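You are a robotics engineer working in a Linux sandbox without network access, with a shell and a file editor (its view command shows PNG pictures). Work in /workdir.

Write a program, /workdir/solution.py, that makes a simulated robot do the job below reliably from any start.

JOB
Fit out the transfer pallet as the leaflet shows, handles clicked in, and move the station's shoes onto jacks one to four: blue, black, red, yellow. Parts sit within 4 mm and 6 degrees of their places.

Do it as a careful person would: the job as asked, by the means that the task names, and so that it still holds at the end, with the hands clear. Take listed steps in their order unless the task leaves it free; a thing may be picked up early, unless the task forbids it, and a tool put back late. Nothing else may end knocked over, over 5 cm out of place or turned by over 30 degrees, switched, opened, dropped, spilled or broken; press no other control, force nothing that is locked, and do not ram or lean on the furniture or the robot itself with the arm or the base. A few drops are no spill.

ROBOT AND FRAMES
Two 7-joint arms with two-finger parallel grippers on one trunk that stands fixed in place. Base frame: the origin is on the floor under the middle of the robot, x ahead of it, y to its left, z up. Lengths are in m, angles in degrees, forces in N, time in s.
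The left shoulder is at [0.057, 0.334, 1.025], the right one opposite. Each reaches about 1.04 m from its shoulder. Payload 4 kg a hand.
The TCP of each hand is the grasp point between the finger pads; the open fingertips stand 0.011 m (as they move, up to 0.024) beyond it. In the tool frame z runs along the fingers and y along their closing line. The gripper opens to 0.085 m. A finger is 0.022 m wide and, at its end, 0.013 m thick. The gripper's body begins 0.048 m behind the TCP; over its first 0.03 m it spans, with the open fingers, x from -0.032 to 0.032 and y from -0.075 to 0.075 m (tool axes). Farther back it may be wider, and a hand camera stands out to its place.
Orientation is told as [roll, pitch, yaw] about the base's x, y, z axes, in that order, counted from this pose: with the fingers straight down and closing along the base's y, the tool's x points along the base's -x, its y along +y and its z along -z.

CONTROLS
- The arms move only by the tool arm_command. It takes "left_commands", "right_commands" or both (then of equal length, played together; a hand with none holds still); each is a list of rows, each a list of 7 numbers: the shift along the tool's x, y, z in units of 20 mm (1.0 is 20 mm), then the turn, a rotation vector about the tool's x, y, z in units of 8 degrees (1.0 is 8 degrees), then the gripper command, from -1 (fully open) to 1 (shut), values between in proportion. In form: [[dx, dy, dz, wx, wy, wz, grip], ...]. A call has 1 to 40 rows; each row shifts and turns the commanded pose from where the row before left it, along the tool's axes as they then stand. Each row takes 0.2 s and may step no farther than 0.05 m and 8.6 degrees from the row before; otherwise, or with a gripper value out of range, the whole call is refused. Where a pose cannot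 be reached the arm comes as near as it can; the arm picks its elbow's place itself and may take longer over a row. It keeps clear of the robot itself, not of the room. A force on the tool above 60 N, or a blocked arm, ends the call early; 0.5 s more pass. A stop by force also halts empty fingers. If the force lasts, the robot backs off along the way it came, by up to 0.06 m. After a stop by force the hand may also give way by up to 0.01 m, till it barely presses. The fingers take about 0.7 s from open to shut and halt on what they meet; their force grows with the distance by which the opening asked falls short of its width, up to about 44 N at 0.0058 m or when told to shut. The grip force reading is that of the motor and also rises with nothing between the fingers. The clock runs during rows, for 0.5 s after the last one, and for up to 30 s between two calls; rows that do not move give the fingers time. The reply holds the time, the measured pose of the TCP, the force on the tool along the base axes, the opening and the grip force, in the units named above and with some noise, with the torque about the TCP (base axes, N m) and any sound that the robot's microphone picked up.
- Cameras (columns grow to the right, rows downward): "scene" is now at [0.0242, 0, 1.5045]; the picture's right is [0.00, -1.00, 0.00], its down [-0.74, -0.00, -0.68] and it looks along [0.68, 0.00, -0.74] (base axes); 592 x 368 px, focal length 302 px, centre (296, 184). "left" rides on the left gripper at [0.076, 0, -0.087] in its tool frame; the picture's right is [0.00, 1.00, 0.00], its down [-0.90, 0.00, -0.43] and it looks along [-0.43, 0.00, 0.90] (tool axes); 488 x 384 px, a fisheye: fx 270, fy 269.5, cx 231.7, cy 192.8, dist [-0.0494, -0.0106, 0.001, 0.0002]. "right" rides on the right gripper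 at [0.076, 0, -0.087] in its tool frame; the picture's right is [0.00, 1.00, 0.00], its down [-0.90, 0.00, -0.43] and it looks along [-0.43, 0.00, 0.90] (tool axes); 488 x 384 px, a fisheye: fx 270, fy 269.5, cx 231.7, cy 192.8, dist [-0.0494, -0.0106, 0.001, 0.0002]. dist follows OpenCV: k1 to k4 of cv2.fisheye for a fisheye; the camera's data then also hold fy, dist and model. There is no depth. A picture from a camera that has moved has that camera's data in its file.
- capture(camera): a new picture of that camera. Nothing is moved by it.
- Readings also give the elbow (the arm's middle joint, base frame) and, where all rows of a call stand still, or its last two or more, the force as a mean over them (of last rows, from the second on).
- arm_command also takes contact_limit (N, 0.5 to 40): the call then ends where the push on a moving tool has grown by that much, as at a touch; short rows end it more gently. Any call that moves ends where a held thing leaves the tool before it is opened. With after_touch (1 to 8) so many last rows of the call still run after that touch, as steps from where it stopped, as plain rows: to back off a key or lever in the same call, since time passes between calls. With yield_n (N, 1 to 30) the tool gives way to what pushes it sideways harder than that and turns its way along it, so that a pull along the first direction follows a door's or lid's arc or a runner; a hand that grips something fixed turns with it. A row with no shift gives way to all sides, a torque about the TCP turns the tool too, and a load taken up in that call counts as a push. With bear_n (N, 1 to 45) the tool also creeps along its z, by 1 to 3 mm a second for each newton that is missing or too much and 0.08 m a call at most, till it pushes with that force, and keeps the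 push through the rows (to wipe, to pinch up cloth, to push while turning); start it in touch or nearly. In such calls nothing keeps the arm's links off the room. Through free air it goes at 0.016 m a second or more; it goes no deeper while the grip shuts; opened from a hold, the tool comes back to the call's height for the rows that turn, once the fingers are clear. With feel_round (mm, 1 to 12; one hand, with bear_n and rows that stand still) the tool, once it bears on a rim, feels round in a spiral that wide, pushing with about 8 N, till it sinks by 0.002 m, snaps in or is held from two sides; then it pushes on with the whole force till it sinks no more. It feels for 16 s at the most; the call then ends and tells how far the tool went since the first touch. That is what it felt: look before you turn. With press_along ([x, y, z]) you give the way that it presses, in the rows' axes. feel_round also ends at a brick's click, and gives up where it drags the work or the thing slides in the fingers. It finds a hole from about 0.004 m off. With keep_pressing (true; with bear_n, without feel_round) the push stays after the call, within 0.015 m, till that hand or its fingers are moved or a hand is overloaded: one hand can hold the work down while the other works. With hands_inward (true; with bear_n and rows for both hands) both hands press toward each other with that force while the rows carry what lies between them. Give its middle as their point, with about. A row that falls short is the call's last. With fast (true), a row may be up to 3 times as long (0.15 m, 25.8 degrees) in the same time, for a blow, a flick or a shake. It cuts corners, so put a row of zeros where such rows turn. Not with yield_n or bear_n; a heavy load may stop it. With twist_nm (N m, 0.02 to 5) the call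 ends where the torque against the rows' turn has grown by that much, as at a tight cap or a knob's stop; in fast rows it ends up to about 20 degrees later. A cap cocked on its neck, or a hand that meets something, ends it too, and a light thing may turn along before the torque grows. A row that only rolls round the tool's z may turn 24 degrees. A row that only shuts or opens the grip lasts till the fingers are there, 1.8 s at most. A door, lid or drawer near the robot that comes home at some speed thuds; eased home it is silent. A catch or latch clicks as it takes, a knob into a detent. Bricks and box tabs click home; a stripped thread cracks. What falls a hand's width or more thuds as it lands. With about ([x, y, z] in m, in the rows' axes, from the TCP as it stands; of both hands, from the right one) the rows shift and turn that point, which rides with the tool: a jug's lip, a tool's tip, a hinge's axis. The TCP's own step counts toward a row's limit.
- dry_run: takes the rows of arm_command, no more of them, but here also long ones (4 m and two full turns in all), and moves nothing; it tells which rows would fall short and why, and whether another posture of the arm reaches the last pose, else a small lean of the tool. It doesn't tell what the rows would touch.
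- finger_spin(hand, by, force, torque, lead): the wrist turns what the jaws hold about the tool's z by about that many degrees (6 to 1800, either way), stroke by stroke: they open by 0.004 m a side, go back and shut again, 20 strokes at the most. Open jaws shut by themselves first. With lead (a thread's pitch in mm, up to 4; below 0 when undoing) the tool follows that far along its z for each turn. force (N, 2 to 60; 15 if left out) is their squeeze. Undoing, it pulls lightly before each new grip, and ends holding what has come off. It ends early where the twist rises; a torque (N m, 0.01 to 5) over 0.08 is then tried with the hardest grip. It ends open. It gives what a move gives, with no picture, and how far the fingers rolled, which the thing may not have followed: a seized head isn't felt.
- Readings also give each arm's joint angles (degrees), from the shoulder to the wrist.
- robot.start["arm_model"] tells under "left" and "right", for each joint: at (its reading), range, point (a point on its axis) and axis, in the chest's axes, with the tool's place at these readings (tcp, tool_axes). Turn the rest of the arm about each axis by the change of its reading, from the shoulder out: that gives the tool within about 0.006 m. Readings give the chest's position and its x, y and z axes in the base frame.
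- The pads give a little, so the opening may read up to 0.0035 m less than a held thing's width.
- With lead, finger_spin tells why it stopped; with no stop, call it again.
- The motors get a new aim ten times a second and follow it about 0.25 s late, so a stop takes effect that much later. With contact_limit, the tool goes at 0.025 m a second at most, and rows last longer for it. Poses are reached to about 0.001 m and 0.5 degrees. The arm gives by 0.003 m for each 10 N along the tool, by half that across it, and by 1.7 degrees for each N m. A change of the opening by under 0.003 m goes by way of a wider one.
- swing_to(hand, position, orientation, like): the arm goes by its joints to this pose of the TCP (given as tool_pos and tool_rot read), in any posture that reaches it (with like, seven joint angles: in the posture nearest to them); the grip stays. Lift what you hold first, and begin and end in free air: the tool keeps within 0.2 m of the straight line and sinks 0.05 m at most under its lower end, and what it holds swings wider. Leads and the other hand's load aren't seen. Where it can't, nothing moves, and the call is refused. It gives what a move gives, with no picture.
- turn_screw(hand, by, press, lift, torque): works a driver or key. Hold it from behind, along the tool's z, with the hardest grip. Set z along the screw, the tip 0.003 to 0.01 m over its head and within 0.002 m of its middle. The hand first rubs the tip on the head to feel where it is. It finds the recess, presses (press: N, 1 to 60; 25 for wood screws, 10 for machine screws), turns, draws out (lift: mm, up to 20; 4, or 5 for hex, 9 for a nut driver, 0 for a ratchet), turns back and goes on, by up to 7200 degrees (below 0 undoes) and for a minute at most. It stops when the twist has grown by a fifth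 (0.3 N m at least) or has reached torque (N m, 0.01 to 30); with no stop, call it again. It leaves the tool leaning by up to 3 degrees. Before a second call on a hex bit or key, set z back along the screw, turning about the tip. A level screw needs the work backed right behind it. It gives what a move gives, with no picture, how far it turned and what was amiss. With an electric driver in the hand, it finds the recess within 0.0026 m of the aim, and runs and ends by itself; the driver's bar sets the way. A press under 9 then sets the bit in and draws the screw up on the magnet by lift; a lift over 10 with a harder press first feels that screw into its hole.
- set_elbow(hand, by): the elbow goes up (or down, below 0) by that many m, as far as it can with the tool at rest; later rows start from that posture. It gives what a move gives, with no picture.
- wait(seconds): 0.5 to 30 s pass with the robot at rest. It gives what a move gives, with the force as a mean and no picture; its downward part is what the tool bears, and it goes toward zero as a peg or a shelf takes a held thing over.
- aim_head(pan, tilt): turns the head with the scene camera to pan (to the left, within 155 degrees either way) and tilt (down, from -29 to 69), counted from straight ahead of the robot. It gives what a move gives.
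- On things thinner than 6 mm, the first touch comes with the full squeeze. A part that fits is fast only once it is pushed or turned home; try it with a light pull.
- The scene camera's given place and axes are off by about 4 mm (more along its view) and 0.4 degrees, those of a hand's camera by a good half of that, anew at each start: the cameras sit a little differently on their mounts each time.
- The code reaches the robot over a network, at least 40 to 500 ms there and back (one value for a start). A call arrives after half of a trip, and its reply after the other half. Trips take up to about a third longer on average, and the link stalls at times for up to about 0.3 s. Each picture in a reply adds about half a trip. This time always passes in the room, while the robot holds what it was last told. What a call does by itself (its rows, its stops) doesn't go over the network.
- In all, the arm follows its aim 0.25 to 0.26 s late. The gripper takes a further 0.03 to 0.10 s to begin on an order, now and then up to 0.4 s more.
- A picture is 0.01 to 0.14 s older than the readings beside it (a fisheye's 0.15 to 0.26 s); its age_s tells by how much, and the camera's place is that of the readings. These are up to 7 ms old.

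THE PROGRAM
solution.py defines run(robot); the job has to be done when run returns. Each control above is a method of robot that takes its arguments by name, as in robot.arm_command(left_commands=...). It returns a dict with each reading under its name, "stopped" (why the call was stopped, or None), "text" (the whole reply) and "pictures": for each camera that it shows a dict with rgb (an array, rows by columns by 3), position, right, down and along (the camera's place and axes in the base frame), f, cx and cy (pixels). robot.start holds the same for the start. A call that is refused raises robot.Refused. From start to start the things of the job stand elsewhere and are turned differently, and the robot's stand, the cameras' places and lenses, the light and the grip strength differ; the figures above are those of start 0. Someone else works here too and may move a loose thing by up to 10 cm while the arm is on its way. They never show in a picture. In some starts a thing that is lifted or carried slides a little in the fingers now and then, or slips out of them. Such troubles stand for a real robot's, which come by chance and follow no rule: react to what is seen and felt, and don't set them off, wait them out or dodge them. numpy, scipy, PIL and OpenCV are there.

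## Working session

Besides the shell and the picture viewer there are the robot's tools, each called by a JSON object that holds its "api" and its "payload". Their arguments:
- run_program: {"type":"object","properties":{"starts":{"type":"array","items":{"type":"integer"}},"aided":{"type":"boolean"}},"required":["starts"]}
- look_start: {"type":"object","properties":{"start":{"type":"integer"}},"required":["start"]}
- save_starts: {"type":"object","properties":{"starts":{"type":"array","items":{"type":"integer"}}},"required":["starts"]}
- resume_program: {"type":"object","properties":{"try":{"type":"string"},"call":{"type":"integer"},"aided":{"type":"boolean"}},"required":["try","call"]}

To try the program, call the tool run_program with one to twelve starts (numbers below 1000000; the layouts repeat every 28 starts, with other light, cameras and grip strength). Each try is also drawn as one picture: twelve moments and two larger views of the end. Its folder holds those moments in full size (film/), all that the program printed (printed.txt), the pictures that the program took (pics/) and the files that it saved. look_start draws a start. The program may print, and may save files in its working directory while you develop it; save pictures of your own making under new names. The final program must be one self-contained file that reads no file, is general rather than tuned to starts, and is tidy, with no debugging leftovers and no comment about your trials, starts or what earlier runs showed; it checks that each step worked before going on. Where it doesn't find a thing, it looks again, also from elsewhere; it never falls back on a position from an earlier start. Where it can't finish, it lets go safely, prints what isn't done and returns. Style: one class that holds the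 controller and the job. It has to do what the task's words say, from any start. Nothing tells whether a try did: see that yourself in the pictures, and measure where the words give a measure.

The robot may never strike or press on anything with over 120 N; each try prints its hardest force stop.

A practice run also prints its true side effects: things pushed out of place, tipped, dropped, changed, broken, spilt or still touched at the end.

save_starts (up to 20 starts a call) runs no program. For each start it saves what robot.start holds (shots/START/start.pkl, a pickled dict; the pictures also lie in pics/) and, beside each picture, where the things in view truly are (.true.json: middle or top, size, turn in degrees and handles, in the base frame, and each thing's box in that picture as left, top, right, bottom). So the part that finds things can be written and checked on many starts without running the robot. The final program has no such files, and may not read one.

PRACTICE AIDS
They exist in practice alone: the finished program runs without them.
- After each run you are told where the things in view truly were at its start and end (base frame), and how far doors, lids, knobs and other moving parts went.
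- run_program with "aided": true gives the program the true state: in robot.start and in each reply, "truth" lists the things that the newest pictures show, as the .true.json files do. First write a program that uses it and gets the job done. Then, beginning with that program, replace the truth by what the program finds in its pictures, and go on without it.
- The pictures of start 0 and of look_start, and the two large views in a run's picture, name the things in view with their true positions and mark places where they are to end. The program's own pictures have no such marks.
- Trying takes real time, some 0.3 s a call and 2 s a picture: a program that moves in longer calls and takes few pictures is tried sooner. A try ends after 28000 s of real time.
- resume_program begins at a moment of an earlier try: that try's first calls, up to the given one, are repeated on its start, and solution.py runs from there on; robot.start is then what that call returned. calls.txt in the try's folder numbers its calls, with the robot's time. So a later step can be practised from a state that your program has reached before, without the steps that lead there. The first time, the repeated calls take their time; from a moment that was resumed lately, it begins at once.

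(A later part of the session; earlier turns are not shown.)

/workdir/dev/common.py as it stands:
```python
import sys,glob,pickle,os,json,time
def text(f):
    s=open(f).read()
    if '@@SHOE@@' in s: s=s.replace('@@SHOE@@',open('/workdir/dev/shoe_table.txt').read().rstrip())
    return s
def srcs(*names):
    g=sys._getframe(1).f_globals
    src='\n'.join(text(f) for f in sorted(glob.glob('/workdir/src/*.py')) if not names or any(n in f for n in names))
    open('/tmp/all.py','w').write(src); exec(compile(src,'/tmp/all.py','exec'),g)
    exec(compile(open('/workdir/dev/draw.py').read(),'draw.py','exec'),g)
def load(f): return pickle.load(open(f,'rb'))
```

```bash
cd /workdir; ls; wc -l src/*.py dev/*.py; cat dev/build.py; cat dev/trace.py
```

```text
dev
pics
runs
shots
solution.py
src
start0
view
   202 src/10_geometry.py
   143 src/20_models.py
   291 src/30_vision.py
   110 src/35_find.py
   105 src/40_arm.py
   137 src/45_grips.py
   242 src/50_job.py
   519 src/55_job.py
    11 dev/build.py
    11 dev/common.py
    34 dev/draw.py
    28 dev/e1.py
    11 dev/e2.py
    63 dev/e3.py
    79 dev/e4.py
    48 dev/fitshoe.py
    21 dev/fitshoe2.py
    47 dev/fitshoe3.py
    30 dev/geo.py
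    39 dev/hull.py
    71 dev/lib0.py
     6 dev/regr.py
    49 dev/replay.py
    39 dev/s1.py
    23 dev/shoe0.py
    17 dev/show.py
    13 dev/t1.py
    16 dev/t10.py
     6 dev/t11.py
     9 dev/t12.py
    20 dev/t13.py
    22 dev/t14.py
     8 dev/t15.py
    48 dev/t16.py
    10 dev/t17.py
    28 dev/t18.py
    10 dev/t19.py
    53 dev/t2.py
    10 dev/t20.py
    15 dev/t21.py
    19 dev/t22.py
    37 dev/t23.py
    35 dev/t24.py
    11 dev/t25.py
    31 dev/t26.py
    32 dev/t27.py
    11 dev/t28.py
    12 dev/t29.py
    12 dev/t3.py
    12 dev/t30.py
    17 dev/t4.py
    31 dev/t5.py
    12 dev/t6.py
    14 dev/t7.py
     9 dev/t8.py
    47 dev/t9.py
   200 dev/trace.py
    37 dev/x1.py
    17 dev/x2.py
  3240 total
"""build.py            final file
build.py trace [resume=runs/X/stateNNNN.z] [stop=N]"""
import sys,glob,base64; sys.path.insert(0,'/workdir/dev')
from common import text
src='\n'.join(text(f) for f in sorted(glob.glob('/workdir/src/*.py')))
for a in sys.argv[1:]:
    if a.startswith('resume='): src=src.replace('RESUME = None','RESUME = %r'%base64.b64encode(open(a[7:],'rb').read()).decode())
    elif a.startswith('stop='): src=src.replace('STOP_AFTER = None','STOP_AFTER = '+a[5:])
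    else: src+='\n'+text('/workdir/dev/%s.py'%a)
compile(src,'solution.py','exec')
open('/workdir/solution.py','w').write(src)

import pickle, time, base64, zlib, traceback
np.set_printoptions(precision=1, suppress=True, linewidth=220)
LOG = open('log.txt', 'w')
RESUME = None
STOP_AFTER = None
SETBACKS, MOST_SETBACKS_DEV = [], 12


def log(*a):
    LOG.write(' '.join(str(v) for v in a) + '\n'); LOG.flush()


def ypr(f):
    return Rotation.from_matrix(f[:3, :3]).as_euler('ZYX', degrees=True)


def vec(v, d=1):
    return '[' + ' '.join('%g' % (round(float(x), d) + 0) for x in v) + ']'


def show(f):
    return vec(f[:3, 3] * 1000, 0) + vec(ypr(f), 0)


def delta(a, b, axes=None):
    R = np.eye(3) if axes is None else axes[:3, :3]
    return vec((b - a)[:3, 3] @ R * 1000) + vec(np.degrees(spin_of(b[:3, :3] @ a[:3, :3].T)) @ R)


class Proxy:
    def __init__(s, robot):
        s.r, s.start, s.Refused, s.n, s.t, s.pic, s.truth = robot, robot.start, robot.Refused, 0, 0, None, None

    def __getattr__(s, name):
        def call(**k):
            s.n += 1
            rep = getattr(s.r, name)(**k)
            s.t = rep.get('t', s.t)
            if name == 'capture':
                s.pic, s.truth = rep['pictures'][k['camera']], rep.get('truth')
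            extra = [l for l in rep['text'].split('\n') if l and not l.startswith(('t:', 'left_', 'right_', 'chest', 'head', 'left joints', 'right joints', 'stops so'))]
            extra = [l for l in extra if 'as much as was asked' not in l]
            if name != 'capture' and extra:
                log('      #%d' % s.n, name, '!', ' / '.join(extra)[:300])
            return rep
        return call


def nameof(shape):
    return next(n for n in ('handle', 'post', 'rest', 'pallet', 'station', 'rack', 'leaflet', 'leather', *SHOE_ORDER) if shape_of(n).corners is shape.corners)


track0 = track


def track(views, shape, start, errors, axes=None):
    seen = track0(views, shape, start, errors, axes)
    mid = pose(shape.middle)
    log('    track', nameof(shape), 'pic', views[0].number, 'm%.2f l%.2f c%.1f' % (seen.match, seen.like, seen.covered),
        'tool' if axes is not None else 'base', delta(start @ mid, seen.frame @ mid, axes), truth_of(nameof(shape), seen.frame @ mid) if axes is None else '')
    pickle.dump((views[0].number, nameof(shape), start, errors, axes, seen.frame, [(nameof(t.shape), t.frame) for t in JOB.things() if t.shape.corners is not shape.corners or t.frame is not start]), TRACKS); TRACKS.flush()
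    return seen


def truth_of(name, mid):
    T = [t for t in JOB.robot.truth or [] if kind_of(name) in t['name']]
    if not T:
        return ''
    t = min(T, key=lambda t: np.linalg.norm(mid[:3, 3] - t['centre']))
    return 'T%s y%g t%s' % (vec((mid[:3, 3] - t['centre']) * 1000), t['yaw'], t['tilt'])


TRACKS, LOOKS = open('tracks.pkl', 'wb'), open('looks.pkl', 'wb')


def wrap(name, describe=None, result=None, indent=1):
    plain = getattr(Job, name)

    def method(self, *a, **k):
        if describe:
            log('  ' * indent + '#%d t%.0f' % (self.robot.n, self.robot.t), name, describe(self, *a, **k))
        T = time.time()
        try:
            r = plain(self, *a, **k)
        except RuntimeError as e:
            if indent == 0:
                log('  SETBACK', e)
                SETBACKS.append(e)
                if len(SETBACKS) > MOST_SETBACKS_DEV:
                    raise KeyboardInterrupt
            raise
        if result:
            log('  ' * indent + '#%d' % self.robot.n, name, '->', result(self, r, *a, **k), '(%.0fs)' % (time.time() - T) if time.time() - T > 3 else '')
        return r
    setattr(Job, name, method)


def tooldesc(hand, tool):
    z = tool[:3, 2]
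    return 'tilt %.0f az %.0f str %.1f' % (np.degrees(np.arccos(np.clip(-z[2], -1, 1))), np.degrees(np.arctan2(z[1], z[0])), strain(hand, tool))


def gdesc(g):
    return 'at %s z %s y %s w %.0f o %.0f' % (vec(carry(g.frame, (0, 0, fingertip(g.width))) * 1000, 0), vec(g.frame[:3, 2]), vec(g.frame[:3, 1]), g.width * 1000, g.opening * 1000)


def senddesc(s, r, hand, poses, **k):
    return '%s n%d %s %s F%s w%.1f %s' % (hand, len(poses), 'ok' if r else 'STOP', vec(s.measured(hand)[:3, 3] * 1000, 1), vec(s.force(hand)), s.width(hand) * 1000, k.get('contact_limit', ''))


def snapshot(s):
    state = {k: v for k, v in vars(s).items() if k not in ('robot', 'reply', 'parts', 'fixtures')}
    state['parts'] = [{k: (getattr(v, 'warp', None) if k == 'seeming' else v) for k, v in vars(p).items() if k != 'shape'} for p in s.parts]
    state['fixtures'] = {n: {k: v for k, v in vars(f).items() if k != 'shape'} for n, f in s.fixtures.items()}
    state['inland'] = s.inland.astype(np.float16)
    state['n'] = s.robot.n
    open('state%04d.z' % s.robot.n, 'wb').write(zlib.compress(pickle.dumps(state)))


step0, look0 = Job.step, Job.look


def step(s):
    snapshot(s)
    if STOP_AFTER and s.robot.n > STOP_AFTER:
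        raise KeyboardInterrupt
    return step0(s)


def look(s, camera):
    v = look0(s, camera)
    v.number = s.robot.n
    pickle.dump((v.number, {k: x for k, x in s.robot.pic.items() if k != 'rgb'}, camera, v.frame, v.gain, dict(s.aim), {h: s.width(h) for h in HANDS},
                 {h: s.reply[h + '_elbow'] for h in HANDS}, [(nameof(t.shape), t.frame) for t in s.things()], s.robot.truth, s.bench), LOOKS); LOOKS.flush()
    return v


Job.step, Job.look = step, look
VERBOSE = False
send0 = Job.send


def send(s, hand, poses, **k):
    r = send0(s, hand, poses, **k)
    if VERBOSE or not r:
        log('      #%d' % s.robot.n, senddesc(s, r, hand, poses, **k))
    return r


Job.send = send
wrap('unwind', lambda s, hand: '%s %s' % (hand, s.reply[hand + '_joint angles']), lambda s, r, hand: s.reply[hand + '_joint angles'], 2)
wrap('sight_load', None, lambda s, r, p: 'hold vs grip ' + delta(inverse(p.grip) @ pose(p.shape.middle), p.hold @ pose(p.shape.middle)) + ' ' + truth_of(p.name, p.frame @ pose(p.shape.middle)), 2)
wrap('survey', lambda s: '', lambda s, r: '\n' + '\n'.join('     %s %s' % (nameof(t.shape), show(t.frame)) for t in s.things()), 0)
wrap('fetch', lambda s, p, plan: '%s %s cost %.1f ' % (p.name, show(p.frame), plan.cost) + ('%s %s %s' % (plan.hand, gdesc(plan.grip), tooldesc(plan.hand, p.frame @ plan.grip.frame)) if np.isfinite(plan.cost) else ''), None, 0)
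wrap('deliver', lambda s, p: p.name, None, 0)
wrap('search', lambda s, p: p.name, lambda s, r, p: ' '.join(q.name for q in s.parts if q.frame is None) + '| ' + (show(p.frame) if p.frame is not None else ''), 0)
wrap('check', lambda s: '', None, 0)
wrap('hand_over', lambda s, p, plan: 'cost %.1f %s' % (plan.cost, gdesc(plan.taking)))
wrap('set_down', lambda s, p, plan: 'cost %.1f %s %s %s' % (plan.cost, plan.target.base, show(plan.target.frame), tooldesc(p.hand, plan.target.frame @ inverse(p.hold))))
wrap('insert', None, lambda s, r, p, seat, *a: '%s %s' % (r, delta(seat, p.frame)), 2)
wrap('lose', lambda s, p: '%s %s' % (p.name, show(p.frame) if p.frame is not None else ''), None, 2)
wrap('abandon', lambda s, p: p.name)
refit0 = Job.refit


def refit(s, views, name, errors):
    before = s.fixtures[name].frame
    r = refit0(s, views, name, errors)
    log('    refit', name, r, delta(before, s.fixtures[name].frame))
    return r


Job.refit = refit


def run(robot):
    global JOB
    proxy = Proxy(robot)
    if 'left_tool_pos' not in robot.start:
        proxy.start = proxy.wait(seconds=0.5)
    JOB = j = Job(proxy)
    if RESUME:
        state = pickle.loads(zlib.decompress(base64.b64decode(RESUME)))
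        for p, q in zip(j.parts, state.pop('parts')):
            vars(p).update(q)
            p.seeming = SimpleNamespace(**{**vars(p.shape), 'warp': p.seeming}) if np.shape(p.seeming)[1:] == (3,) else p.shape
        j.fixtures = {n: SimpleNamespace(shape=shape_of(n), **f) for n, f in state.pop('fixtures').items()}
        j.robot.n += state.pop('n')
        vars(j).update(state)
        j.inland = j.inland.astype(np.float32)
    T = time.time()
    try:
        globals().get('experiment', Job.run)(j)
    except KeyboardInterrupt:
        pass
    except Exception:
        log(traceback.format_exc())
        raise
    log('END calls %d t %.0f real %.0f cpu %.0f' % (j.robot.n, j.robot.t, time.time() - T, time.process_time()))
```

```bash
cd /workdir; cat src/10_geometry.py src/20_models.py
```

```text
"""Fits out the shoe transfer pallet: handles, jack posts, toe rests, then the four shoes.

Every thing has a small mesh. It is found by colour in the hand cameras' pictures and placed exactly by
fitting the mesh's edges. A part goes to its place in one hand, or from hand to hand where one arm
cannot do both ends of the move. Poses are 4 x 4 matrices in metres; meshes are drawn in millimetres.
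"""
from contextlib import suppress
from functools import lru_cache
from itertools import product
from types import SimpleNamespace

import cv2
import numpy as np
from scipy.ndimage import gaussian_filter, maximum_filter, minimum_filter1d
from scipy.spatial import cKDTree
from scipy.spatial.transform import Rotation

MM = 0.001
UP = np.array([0.0, 0.0, 1.0])


# ---------------------------------------------------------------- poses

def pose(position=(0, 0, 0), rotation=np.eye(3)):
    """One pose or, like most of the helpers below, a whole array of them."""
    matrix = np.zeros(np.broadcast_shapes(np.shape(position)[:-1], np.shape(rotation)[:-2]) + (4, 4))
    matrix[..., :3, :3], matrix[..., :3, 3], matrix[..., 3, 3] = rotation, position, 1
    return matrix


def turn(axes, *degrees):
    angles = np.stack(np.broadcast_arrays(*degrees), axis=-1)
    return Rotation.from_euler(axes, angles.reshape(-1, len(axes)), degrees=True).as_matrix().reshape(*angles.shape[:-1], 3, 3)


def spin(vector):
    return Rotation.from_rotvec(vector).as_matrix()


def spin_of(rotation):
    return Rotation.from_matrix(rotation).as_rotvec()


def inverse(frame):
    return pose(-(frame[..., None, :3, 3] @ frame[..., :3, :3])[..., 0, :], frame[..., :3, :3].swapaxes(-1, -2))


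def carry(frame, points):
    origin = frame[..., :3, 3].reshape(*frame.shape[:-2], *[1] * (np.ndim(points) - 1), 3)
    return np.asarray(points) @ frame[..., :3, :3].swapaxes(-1, -2) + origin


def shifted(frame, by):
    return pose(frame[..., :3, 3] + by, frame[..., :3, :3])


def backed(tool, distance):
    return shifted(tool, -distance * tool[..., :3, 2])


def unit(vectors):
    return vectors / (np.linalg.norm(vectors, axis=-1, keepdims=True) + 1e-12)


def apart(a, b):
    """Distance (m) and angle (degrees) between two poses."""
    return np.linalg.norm(a[:3, 3] - b[:3, 3]), np.degrees(np.linalg.norm(spin_of(a[:3, :3].T @ b[:3, :3])))


def heading(frame):
    return np.degrees(np.arctan2(frame[1, 0], frame[0, 0]))


def pointing(tilt, azimuth=0.0, twist=0.0):
    """Tool axes tilted from straight down toward the azimuth; with no twist the camera is on top."""
    return turn('ZY', azimuth, -tilt) @ np.diag([1.0, -1.0, -1.0]) @ turn('z', twist)


def directions(count):
    """Unit vectors spread evenly over the sphere, from straight up to straight down."""
    z, around = np.linspace(1, -1, count), np.arange(count) * np.pi * (3 - 5 ** 0.5)
    return np.c_[np.sqrt(1 - z * z) * np.cos(around), np.sqrt(1 - z * z) * np.sin(around), z]


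WAYS = directions(150)
ATTITUDES = turn('ZYZ', np.arange(0, 360, 15)[:, None], -np.degrees(np.arccos(WAYS[:, 2])),
                 -np.degrees(np.arctan2(WAYS[:, 1], WAYS[:, 0]))).reshape(-1, 3, 3)


# ---------------------------------------------------------------- meshes

PAINTS = ('wood', 'room', 'red', 'orange', 'yellow', 'green', 'mint', 'blue', 'black', 'slate', 'steel', 'grey', 'white',
          'navy', 'leather', 'paper', 'mirror')


def loft(rings, paint, ends=None):
    """Closed solid through rings of points; paint is one colour or one for each patch between the rings."""
    rings = np.asarray(rings, float)
    count, around = rings.shape[:2]
    paint = np.broadcast_to(paint, (count - 1, around))
    faces = []
    for i, k in product(range(count - 1), range(around)):
        a, b, c, d = rings[i, k], rings[i, (k + 1) % around], rings[i + 1, (k + 1) % around], rings[i + 1, k]
        faces += [((a, b, c), paint[i, k]), ((a, c, d), paint[i, k])]
    for k in range(around):
        faces.append(((rings[0].mean(0), rings[0, (k + 1) % around], rings[0, k]), ends or paint[0, k]))
        faces.append(((rings[-1].mean(0), rings[-1, k], rings[-1, (k + 1) % around]), ends or paint[-1, k]))
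    outward = sum(np.linalg.det(corners) for corners, _ in faces) > 0
    return [(corners if outward else corners[::-1], colour) for corners, colour in faces]


def rectangle(length, width, x=0.0, y=0.0):
    return np.array([(-1, -1), (1, -1), (1, 1), (-1, 1)]) * (length / 2, width / 2) + (x, y)


def circle(diameter, x=0.0, y=0.0):
    angles = np.arange(12) * np.pi / 6
    return np.c_[np.cos(angles), np.sin(angles)] * diameter * 0.508 + (x, y)


def level(outline, z):
    return np.c_[outline, np.full(len(outline), z)]


def prism(outline, bottom, top, paint, ends=None):
    return loft([level(outline, bottom), level(outline, top)], paint, ends)


def pillow(length, width, bottom, top, radius, paint):
    """A box with rounded edges."""
    core = np.repeat(rectangle(length - 2 * radius, width - 2 * radius), 3, axis=0)
    outward = turn('z', np.add.outer((180, 270, 0, 90), (0, 45, 90)).ravel())[:, :2, 0] * np.tile((1, 1.04, 1), 4)[:, None]
    profile = [(0.0, 0.0), (0.735, 0.265), (1.0, 1.0)]
    return loft([level(core + out * radius * outward, bottom + up * radius) for out, up in profile]
                + [level(core + out * radius * outward, top - up * radius) for out, up in profile[::-1]], paint)


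def mark(outline, z, paint):
    """A flat patch that faces up."""
    ring = level(outline, z)
    return [((ring.mean(0), ring[k - 1], ring[k]), paint) for k in range(len(ring))]


def mesh(*solids, grain=4.0):
    """Triangles, points along their edges and points spread over the surface, all in metres."""
    faces = [face for solid in solids for face in solid]
    corners = np.array([face[0] for face in faces])
    normals = np.cross(corners[:, 1] - corners[:, 0], corners[:, 2] - corners[:, 0])
    areas = np.linalg.norm(normals, axis=1) / 2
    real = areas > 1e-3
    corners, normals, areas = corners[real], unit(normals[real]), areas[real]
    paints = np.array([PAINTS.index(face[1]) for face in faces])[real]
    shared = {}
    for face, k in product(range(len(corners)), range(3)):
        ends = sorted(tuple(end) for end in corners[face, [k - 1, k]].round(3))
        shared.setdefault(tuple(ends), []).append(face)
    points, tangents, sides, sharp = [], [], [], []
    for (a, b), pair in shared.items():
        first, second = pair[0], pair[-1]
        facing = normals[first] @ normals[second]
        marked = first == second or paints[first] != paints[second] or facing < 0.6
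        if marked or facing < 0.99999:
            step = np.subtract(b, a)
            count = max(1, round(np.linalg.norm(step) / (0.6 * grain)))
            points += [a + step * (i + 0.5) / count for i in range(count)]
            tangents += [unit(step)] * count
            sides += [(first, second)] * count
            sharp += [marked] * count
    chance = np.random.default_rng(0)
    owner = np.searchsorted(np.cumsum(areas), np.arange(0.5, areas.sum() / grain ** 2) * grain ** 2)
    skin = np.einsum('nk,nkd->nd', chance.dirichlet((1, 1, 1), len(owner)), corners[owner])
    vertices = np.unique(corners.reshape(-1, 3).round(3), axis=0)
    inside = cKDTree(np.array(points)[sharp]).query(skin)[0] > 0.5 * grain
    groups = [np.flatnonzero(inside & (paints[owner] == paint)) for paint in np.unique(paints[owner[inside]])]
    probes = np.concatenate([group[thinned(skin[group], max(10, 220 * len(group) // inside.sum()))] for group in groups])
    shown = [np.maximum(normals[owner[probes]] @ way, 0) * ~hidden(way, skin[probes] * MM, corners * MM) for way in WAYS]
    return SimpleNamespace(
        corners=corners * MM, normals=normals, paints=paints, vertices=vertices * MM,
        middle=(vertices.min(0) + vertices.max(0)) / 2 * MM, radius=np.linalg.norm(np.ptp(vertices, axis=0)) / 2 * MM,
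        edge=np.array(points) * MM, warp=np.zeros((len(points), 3)), tangents=np.array(tangents), sides=np.array(sides), sharp=np.array(sharp),
        grain=grain, skin=np.r_[skin, vertices] * MM, probes=(skin[probes] * MM).astype(np.float32), probe_paints=paints[owner[probes]],
        shown=np.array(shown, np.float32) / np.sum(shown, axis=1).mean())


def thinned(points, count):
    """Indices of so many points that lie far from one another."""
    chosen, distance = [0], np.full(len(points), np.inf)
    for _ in range(min(count, len(points)) - 1):
        distance = np.minimum(distance, np.linalg.norm(points - points[chosen[-1]], axis=1))
        chosen.append(distance.argmax())
    return np.array(chosen)


def hidden(eye, points, corners, slack=0.0012):
    """Which points lie behind a triangle as seen from the eye."""
    a, b, c = (corners - eye).transpose(1, 0, 2)
    volume = np.einsum('ij,ij->i', a, np.cross(b, c))
    a, b, c, volume = (value[volume < 0] for value in (a, b, c, volume))
    rays = points - eye
    rays = rays - slack * unit(rays)
    u, v, w = (rays @ (np.cross(p, q) / volume[:, None]).T for p, q in ((b, c), (c, a), (a, b)))
    return ((u > 0) & (v > 0) & (w > 0) & (u + v + w > 1)).any(axis=1)

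# ---------------------------------------------------------------- the things

BENCH_HEIGHT = 0.74                     # m; nominal, until it has been measured
BAYS = (132, 44, -44, -132)             # y of jacks one to four on the pallet and on the station
POST_X, REST_X, HANDLE_Y, LEG_X = 58, -58, 197, 40
PALLET_HEIGHT, RACK_HEIGHT, STATION_HEIGHT = 24, 18, 6
SOCKET_DEPTH, STATION_SINK, PLATE_TOP = 14, 10.5, 49
SHOE_ORDER = ('blue', 'black', 'red', 'yellow')

# A lasted shoe, sole up, from toe to heel, with its origin at the thimble's mouth. For each section: x, then
# (y, z) of the insole's edge, the feather edge, the widest place, the flank, the collar and the top's edge on
# one side, and y of the same six on the other side.
SHOE_SECTIONS = np.array([
@@SHOE@@])


def shoe_solids(colour):
    rings = []
    for x, *rest in SHOE_SECTIONS:
        outer, heights, inner = rest[:12:2], rest[1:12:2], rest[12:]
        ring = list(zip(inner[::-1], heights[::-1])) + list(zip(outer, heights))
        rings.append([(x, y, z) for y, z in ring])
    crown = ['mint' if x > -47 else colour for x in SHOE_SECTIONS[:-1, 0]]
    sole = ['white' if -140 < x < 20 else 'grey' for x in SHOE_SECTIONS[:-1, 0]]
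    paint = [[top, colour, colour, colour, 'grey', middle, 'grey', colour, colour, colour, top, top]
             for top, middle in zip(crown, sole)]
    thimble = [(corners[::-1], black) for corners, black in mark(circle(7.5), -0.1, 'black')]
    return [loft(rings, paint), thimble]


def post_solids(x=0.0, y=0.0, z=0.0):
    """A jack post; the origin of each small part is the middle of its foot."""
    solids = [prism(rectangle(27.5, 17.5, x, y), z, z + 41, 'navy'), prism(rectangle(67.4, 35.2, x, y), z + 41, z + 48.6, 'mirror', 'steel'),
              loft([level(circle(across, x, y), z + up) for across, up in ((6.5, 48.6), (6.5, 65.3), (3.2, 67.3))], 'mirror')]
    for side in (-1, 1):
        solids.append(loft([level(rectangle(41, 7.6, x, y + side * 13.7), z + 48.65),
                            level(rectangle(41, 3.8, x, y + side * 15.6), z + 55)], 'mirror', 'steel'))
    return solids


def rest_solids():
    return [prism(rectangle(11.3, 17.5), 0, 89, 'green'), pillow(12, 30, 89, 97, 2.3, 'slate')]


def handle_solids():
    return [pillow(96, 14, 46, 61, 3.5, 'orange')] + [prism(circle(10, x), 0, 46, 'slate') for x in (-LEG_X, LEG_X)]


def pallet_solids():
    """Its origin is the middle of its top."""
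    holes = [rectangle(29, 20, POST_X, y) for y in BAYS] + [rectangle(13, 19, REST_X, y) for y in BAYS]
    holes += [circle(11, x, y) for x in (-LEG_X, LEG_X) for y in (-HANDLE_Y, HANDLE_Y)]
    slab = prism(rectangle(183.6, 430), -PALLET_HEIGHT, 0, 'paper', 'steel')
    return [slab, mark(rectangle(10.4, 340, -82.5), 0.05, 'yellow'), *(mark(hole, 0.05, 'slate') for hole in holes)]


def station_solids():
    """Its origin is on its plate, between the jacks and the toe rests."""
    solids = [prism(rectangle(178, 343, 7.5), -STATION_HEIGHT, 0, 'slate')]
    for y in BAYS:
        solids += post_solids(POST_X, y, -STATION_SINK)
        solids += [prism(rectangle(11.3, 17.5, REST_X, y), 0, 89 - STATION_SINK, 'mirror'),
                   prism(rectangle(11, 29, REST_X, y), 89 - STATION_SINK, 96.5 - STATION_SINK, 'slate')]
    return solids


def rack_solids():
    """Its origin is the middle of its top."""
    return [prism(rectangle(50, 783), -RACK_HEIGHT, 0, 'slate')]


def leaflet_solids():
    """A tent card; its origin is the middle of its front foot."""
    return [loft([[(-6, y, 0), (148, y, 262), (250, y, 0)] for y in (-211, 211)], 'paper')]


@lru_cache(maxsize=None)
def shape_of(name):
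    """The mesh of a part, of a fixture, or of a shoe by its paint."""
    if name in PAINTS:
        return mesh(*shoe_solids(name), grain=4.0)
    solids, grain = {'handle': (handle_solids, 3), 'post': (post_solids, 3), 'rest': (rest_solids, 3), 'pallet': (pallet_solids, 6),
                     'station': (station_solids, 5), 'rack': (rack_solids, 7), 'leaflet': (leaflet_solids, 11)}[name]
    return mesh(*solids(), grain=grain)


# ---------------------------------------------------------------- the hands

CAMERA = pose((0.076, 0.0, -0.087), turn('YZ', -25.5, 90))
WIDEST = 0.085


def fingertip(width):
    """How far the fingertips stand beyond the TCP at an opening."""
    return (np.sqrt(57.1 ** 2 - (width / MM / 2 - 5) ** 2) - 32) * MM


@lru_cache(maxsize=None)
def hand_blocks(opening):
    """The hand at an opening (whole mm) as boxes in the tool frame: their frames and half sizes, pads first."""
    half, tip = opening / 2, fingertip(opening * MM) / MM
    joint = np.array([half + 7.8, tip - 44.7])
    knuckle, root, drive = joint + (17.9, -6.3), np.array([12.7, -76.7]), np.array([30.6, -83.2])
    swing = np.arctan2(37.6, 43.0) - np.arctan2(*(joint - root))
    elbow = drive + turn('z', np.degrees(swing))[:2, :2] @ (31.5, -3.8)
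    bars = [((half + 3.5, tip - 34), (half + 3.5, tip - 3.5), 3.5, 11), ((half + 8.5, tip - 8), (half + 15, tip - 38), 4.5, 7.5),
            (joint, knuckle, 6, 8), (root, joint, 6.5, 19.5), (elbow, elbow + (6, 47), 7, 14), (drive, elbow, 7, 9)]
    blocks = []
    for (start, end, thick, wide), side in product(bars, (1, -1)):
        start, end = np.multiply(start, (side, 1)), np.multiply(end, (side, 1))
        lean = -np.degrees(np.arctan2(*(end - start)))
        blocks.append((pose(np.r_[0, (start + end) / 2] * MM, turn('x', lean)),
                       (wide, thick, np.linalg.norm(end - start) / 2 + thick)))
    blocks += [(pose((0, 0, -0.075)), (30, 36, 16)), (pose((0, 0, -0.118)), (39, 41, 27)),
               (pose((0, 0, -0.240)), (47, 47, 95)), (pose((0.056, 0, -0.152)), (19, 48, 17)),
               (CAMERA @ pose((0, 0, -0.017)), (20, 20, 16)), (pose((0.052, 0, -0.116)), (22, 14, 12))]
    return np.array([frame for frame, _ in blocks]), np.array([size for _, size in blocks]) * MM


def boxes(frames, halves, paint):
    """The triangles of some boxes, and points spread over their faces."""
    cube = np.array([corners for corners, _ in prism(rectangle(2, 2), -1, 1, paint)])
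    corners, skin = [], []
    for frame, half in zip(frames, halves):
        lattice = np.array(list(product(*(np.linspace(-1, 1, 2 + int(size / 0.009)) for size in half))))
        corners += [carry(frame, cube * half)]
        skin += [carry(frame, lattice[np.abs(lattice).max(axis=1) == 1] * half)]
    corners = np.concatenate(corners)
    return SimpleNamespace(corners=corners, paints=np.full(len(corners), PAINTS.index(paint)), skin=np.concatenate(skin))


@lru_cache(maxsize=None)
def hand_shape(opening):
    return boxes(*hand_blocks(opening), 'black')


def limb(start, end):
    """A link of an arm as a shape and its pose."""
    along = unit(end - start)
    across = unit(np.cross(along, (1, 2, 3)))
    return (boxes([pose()], [(0.055, 0.055, np.linalg.norm(end - start) / 2 + 0.05)], 'paper'),
            pose((start + end) / 2, np.c_[across, np.cross(along, across), along]))
```

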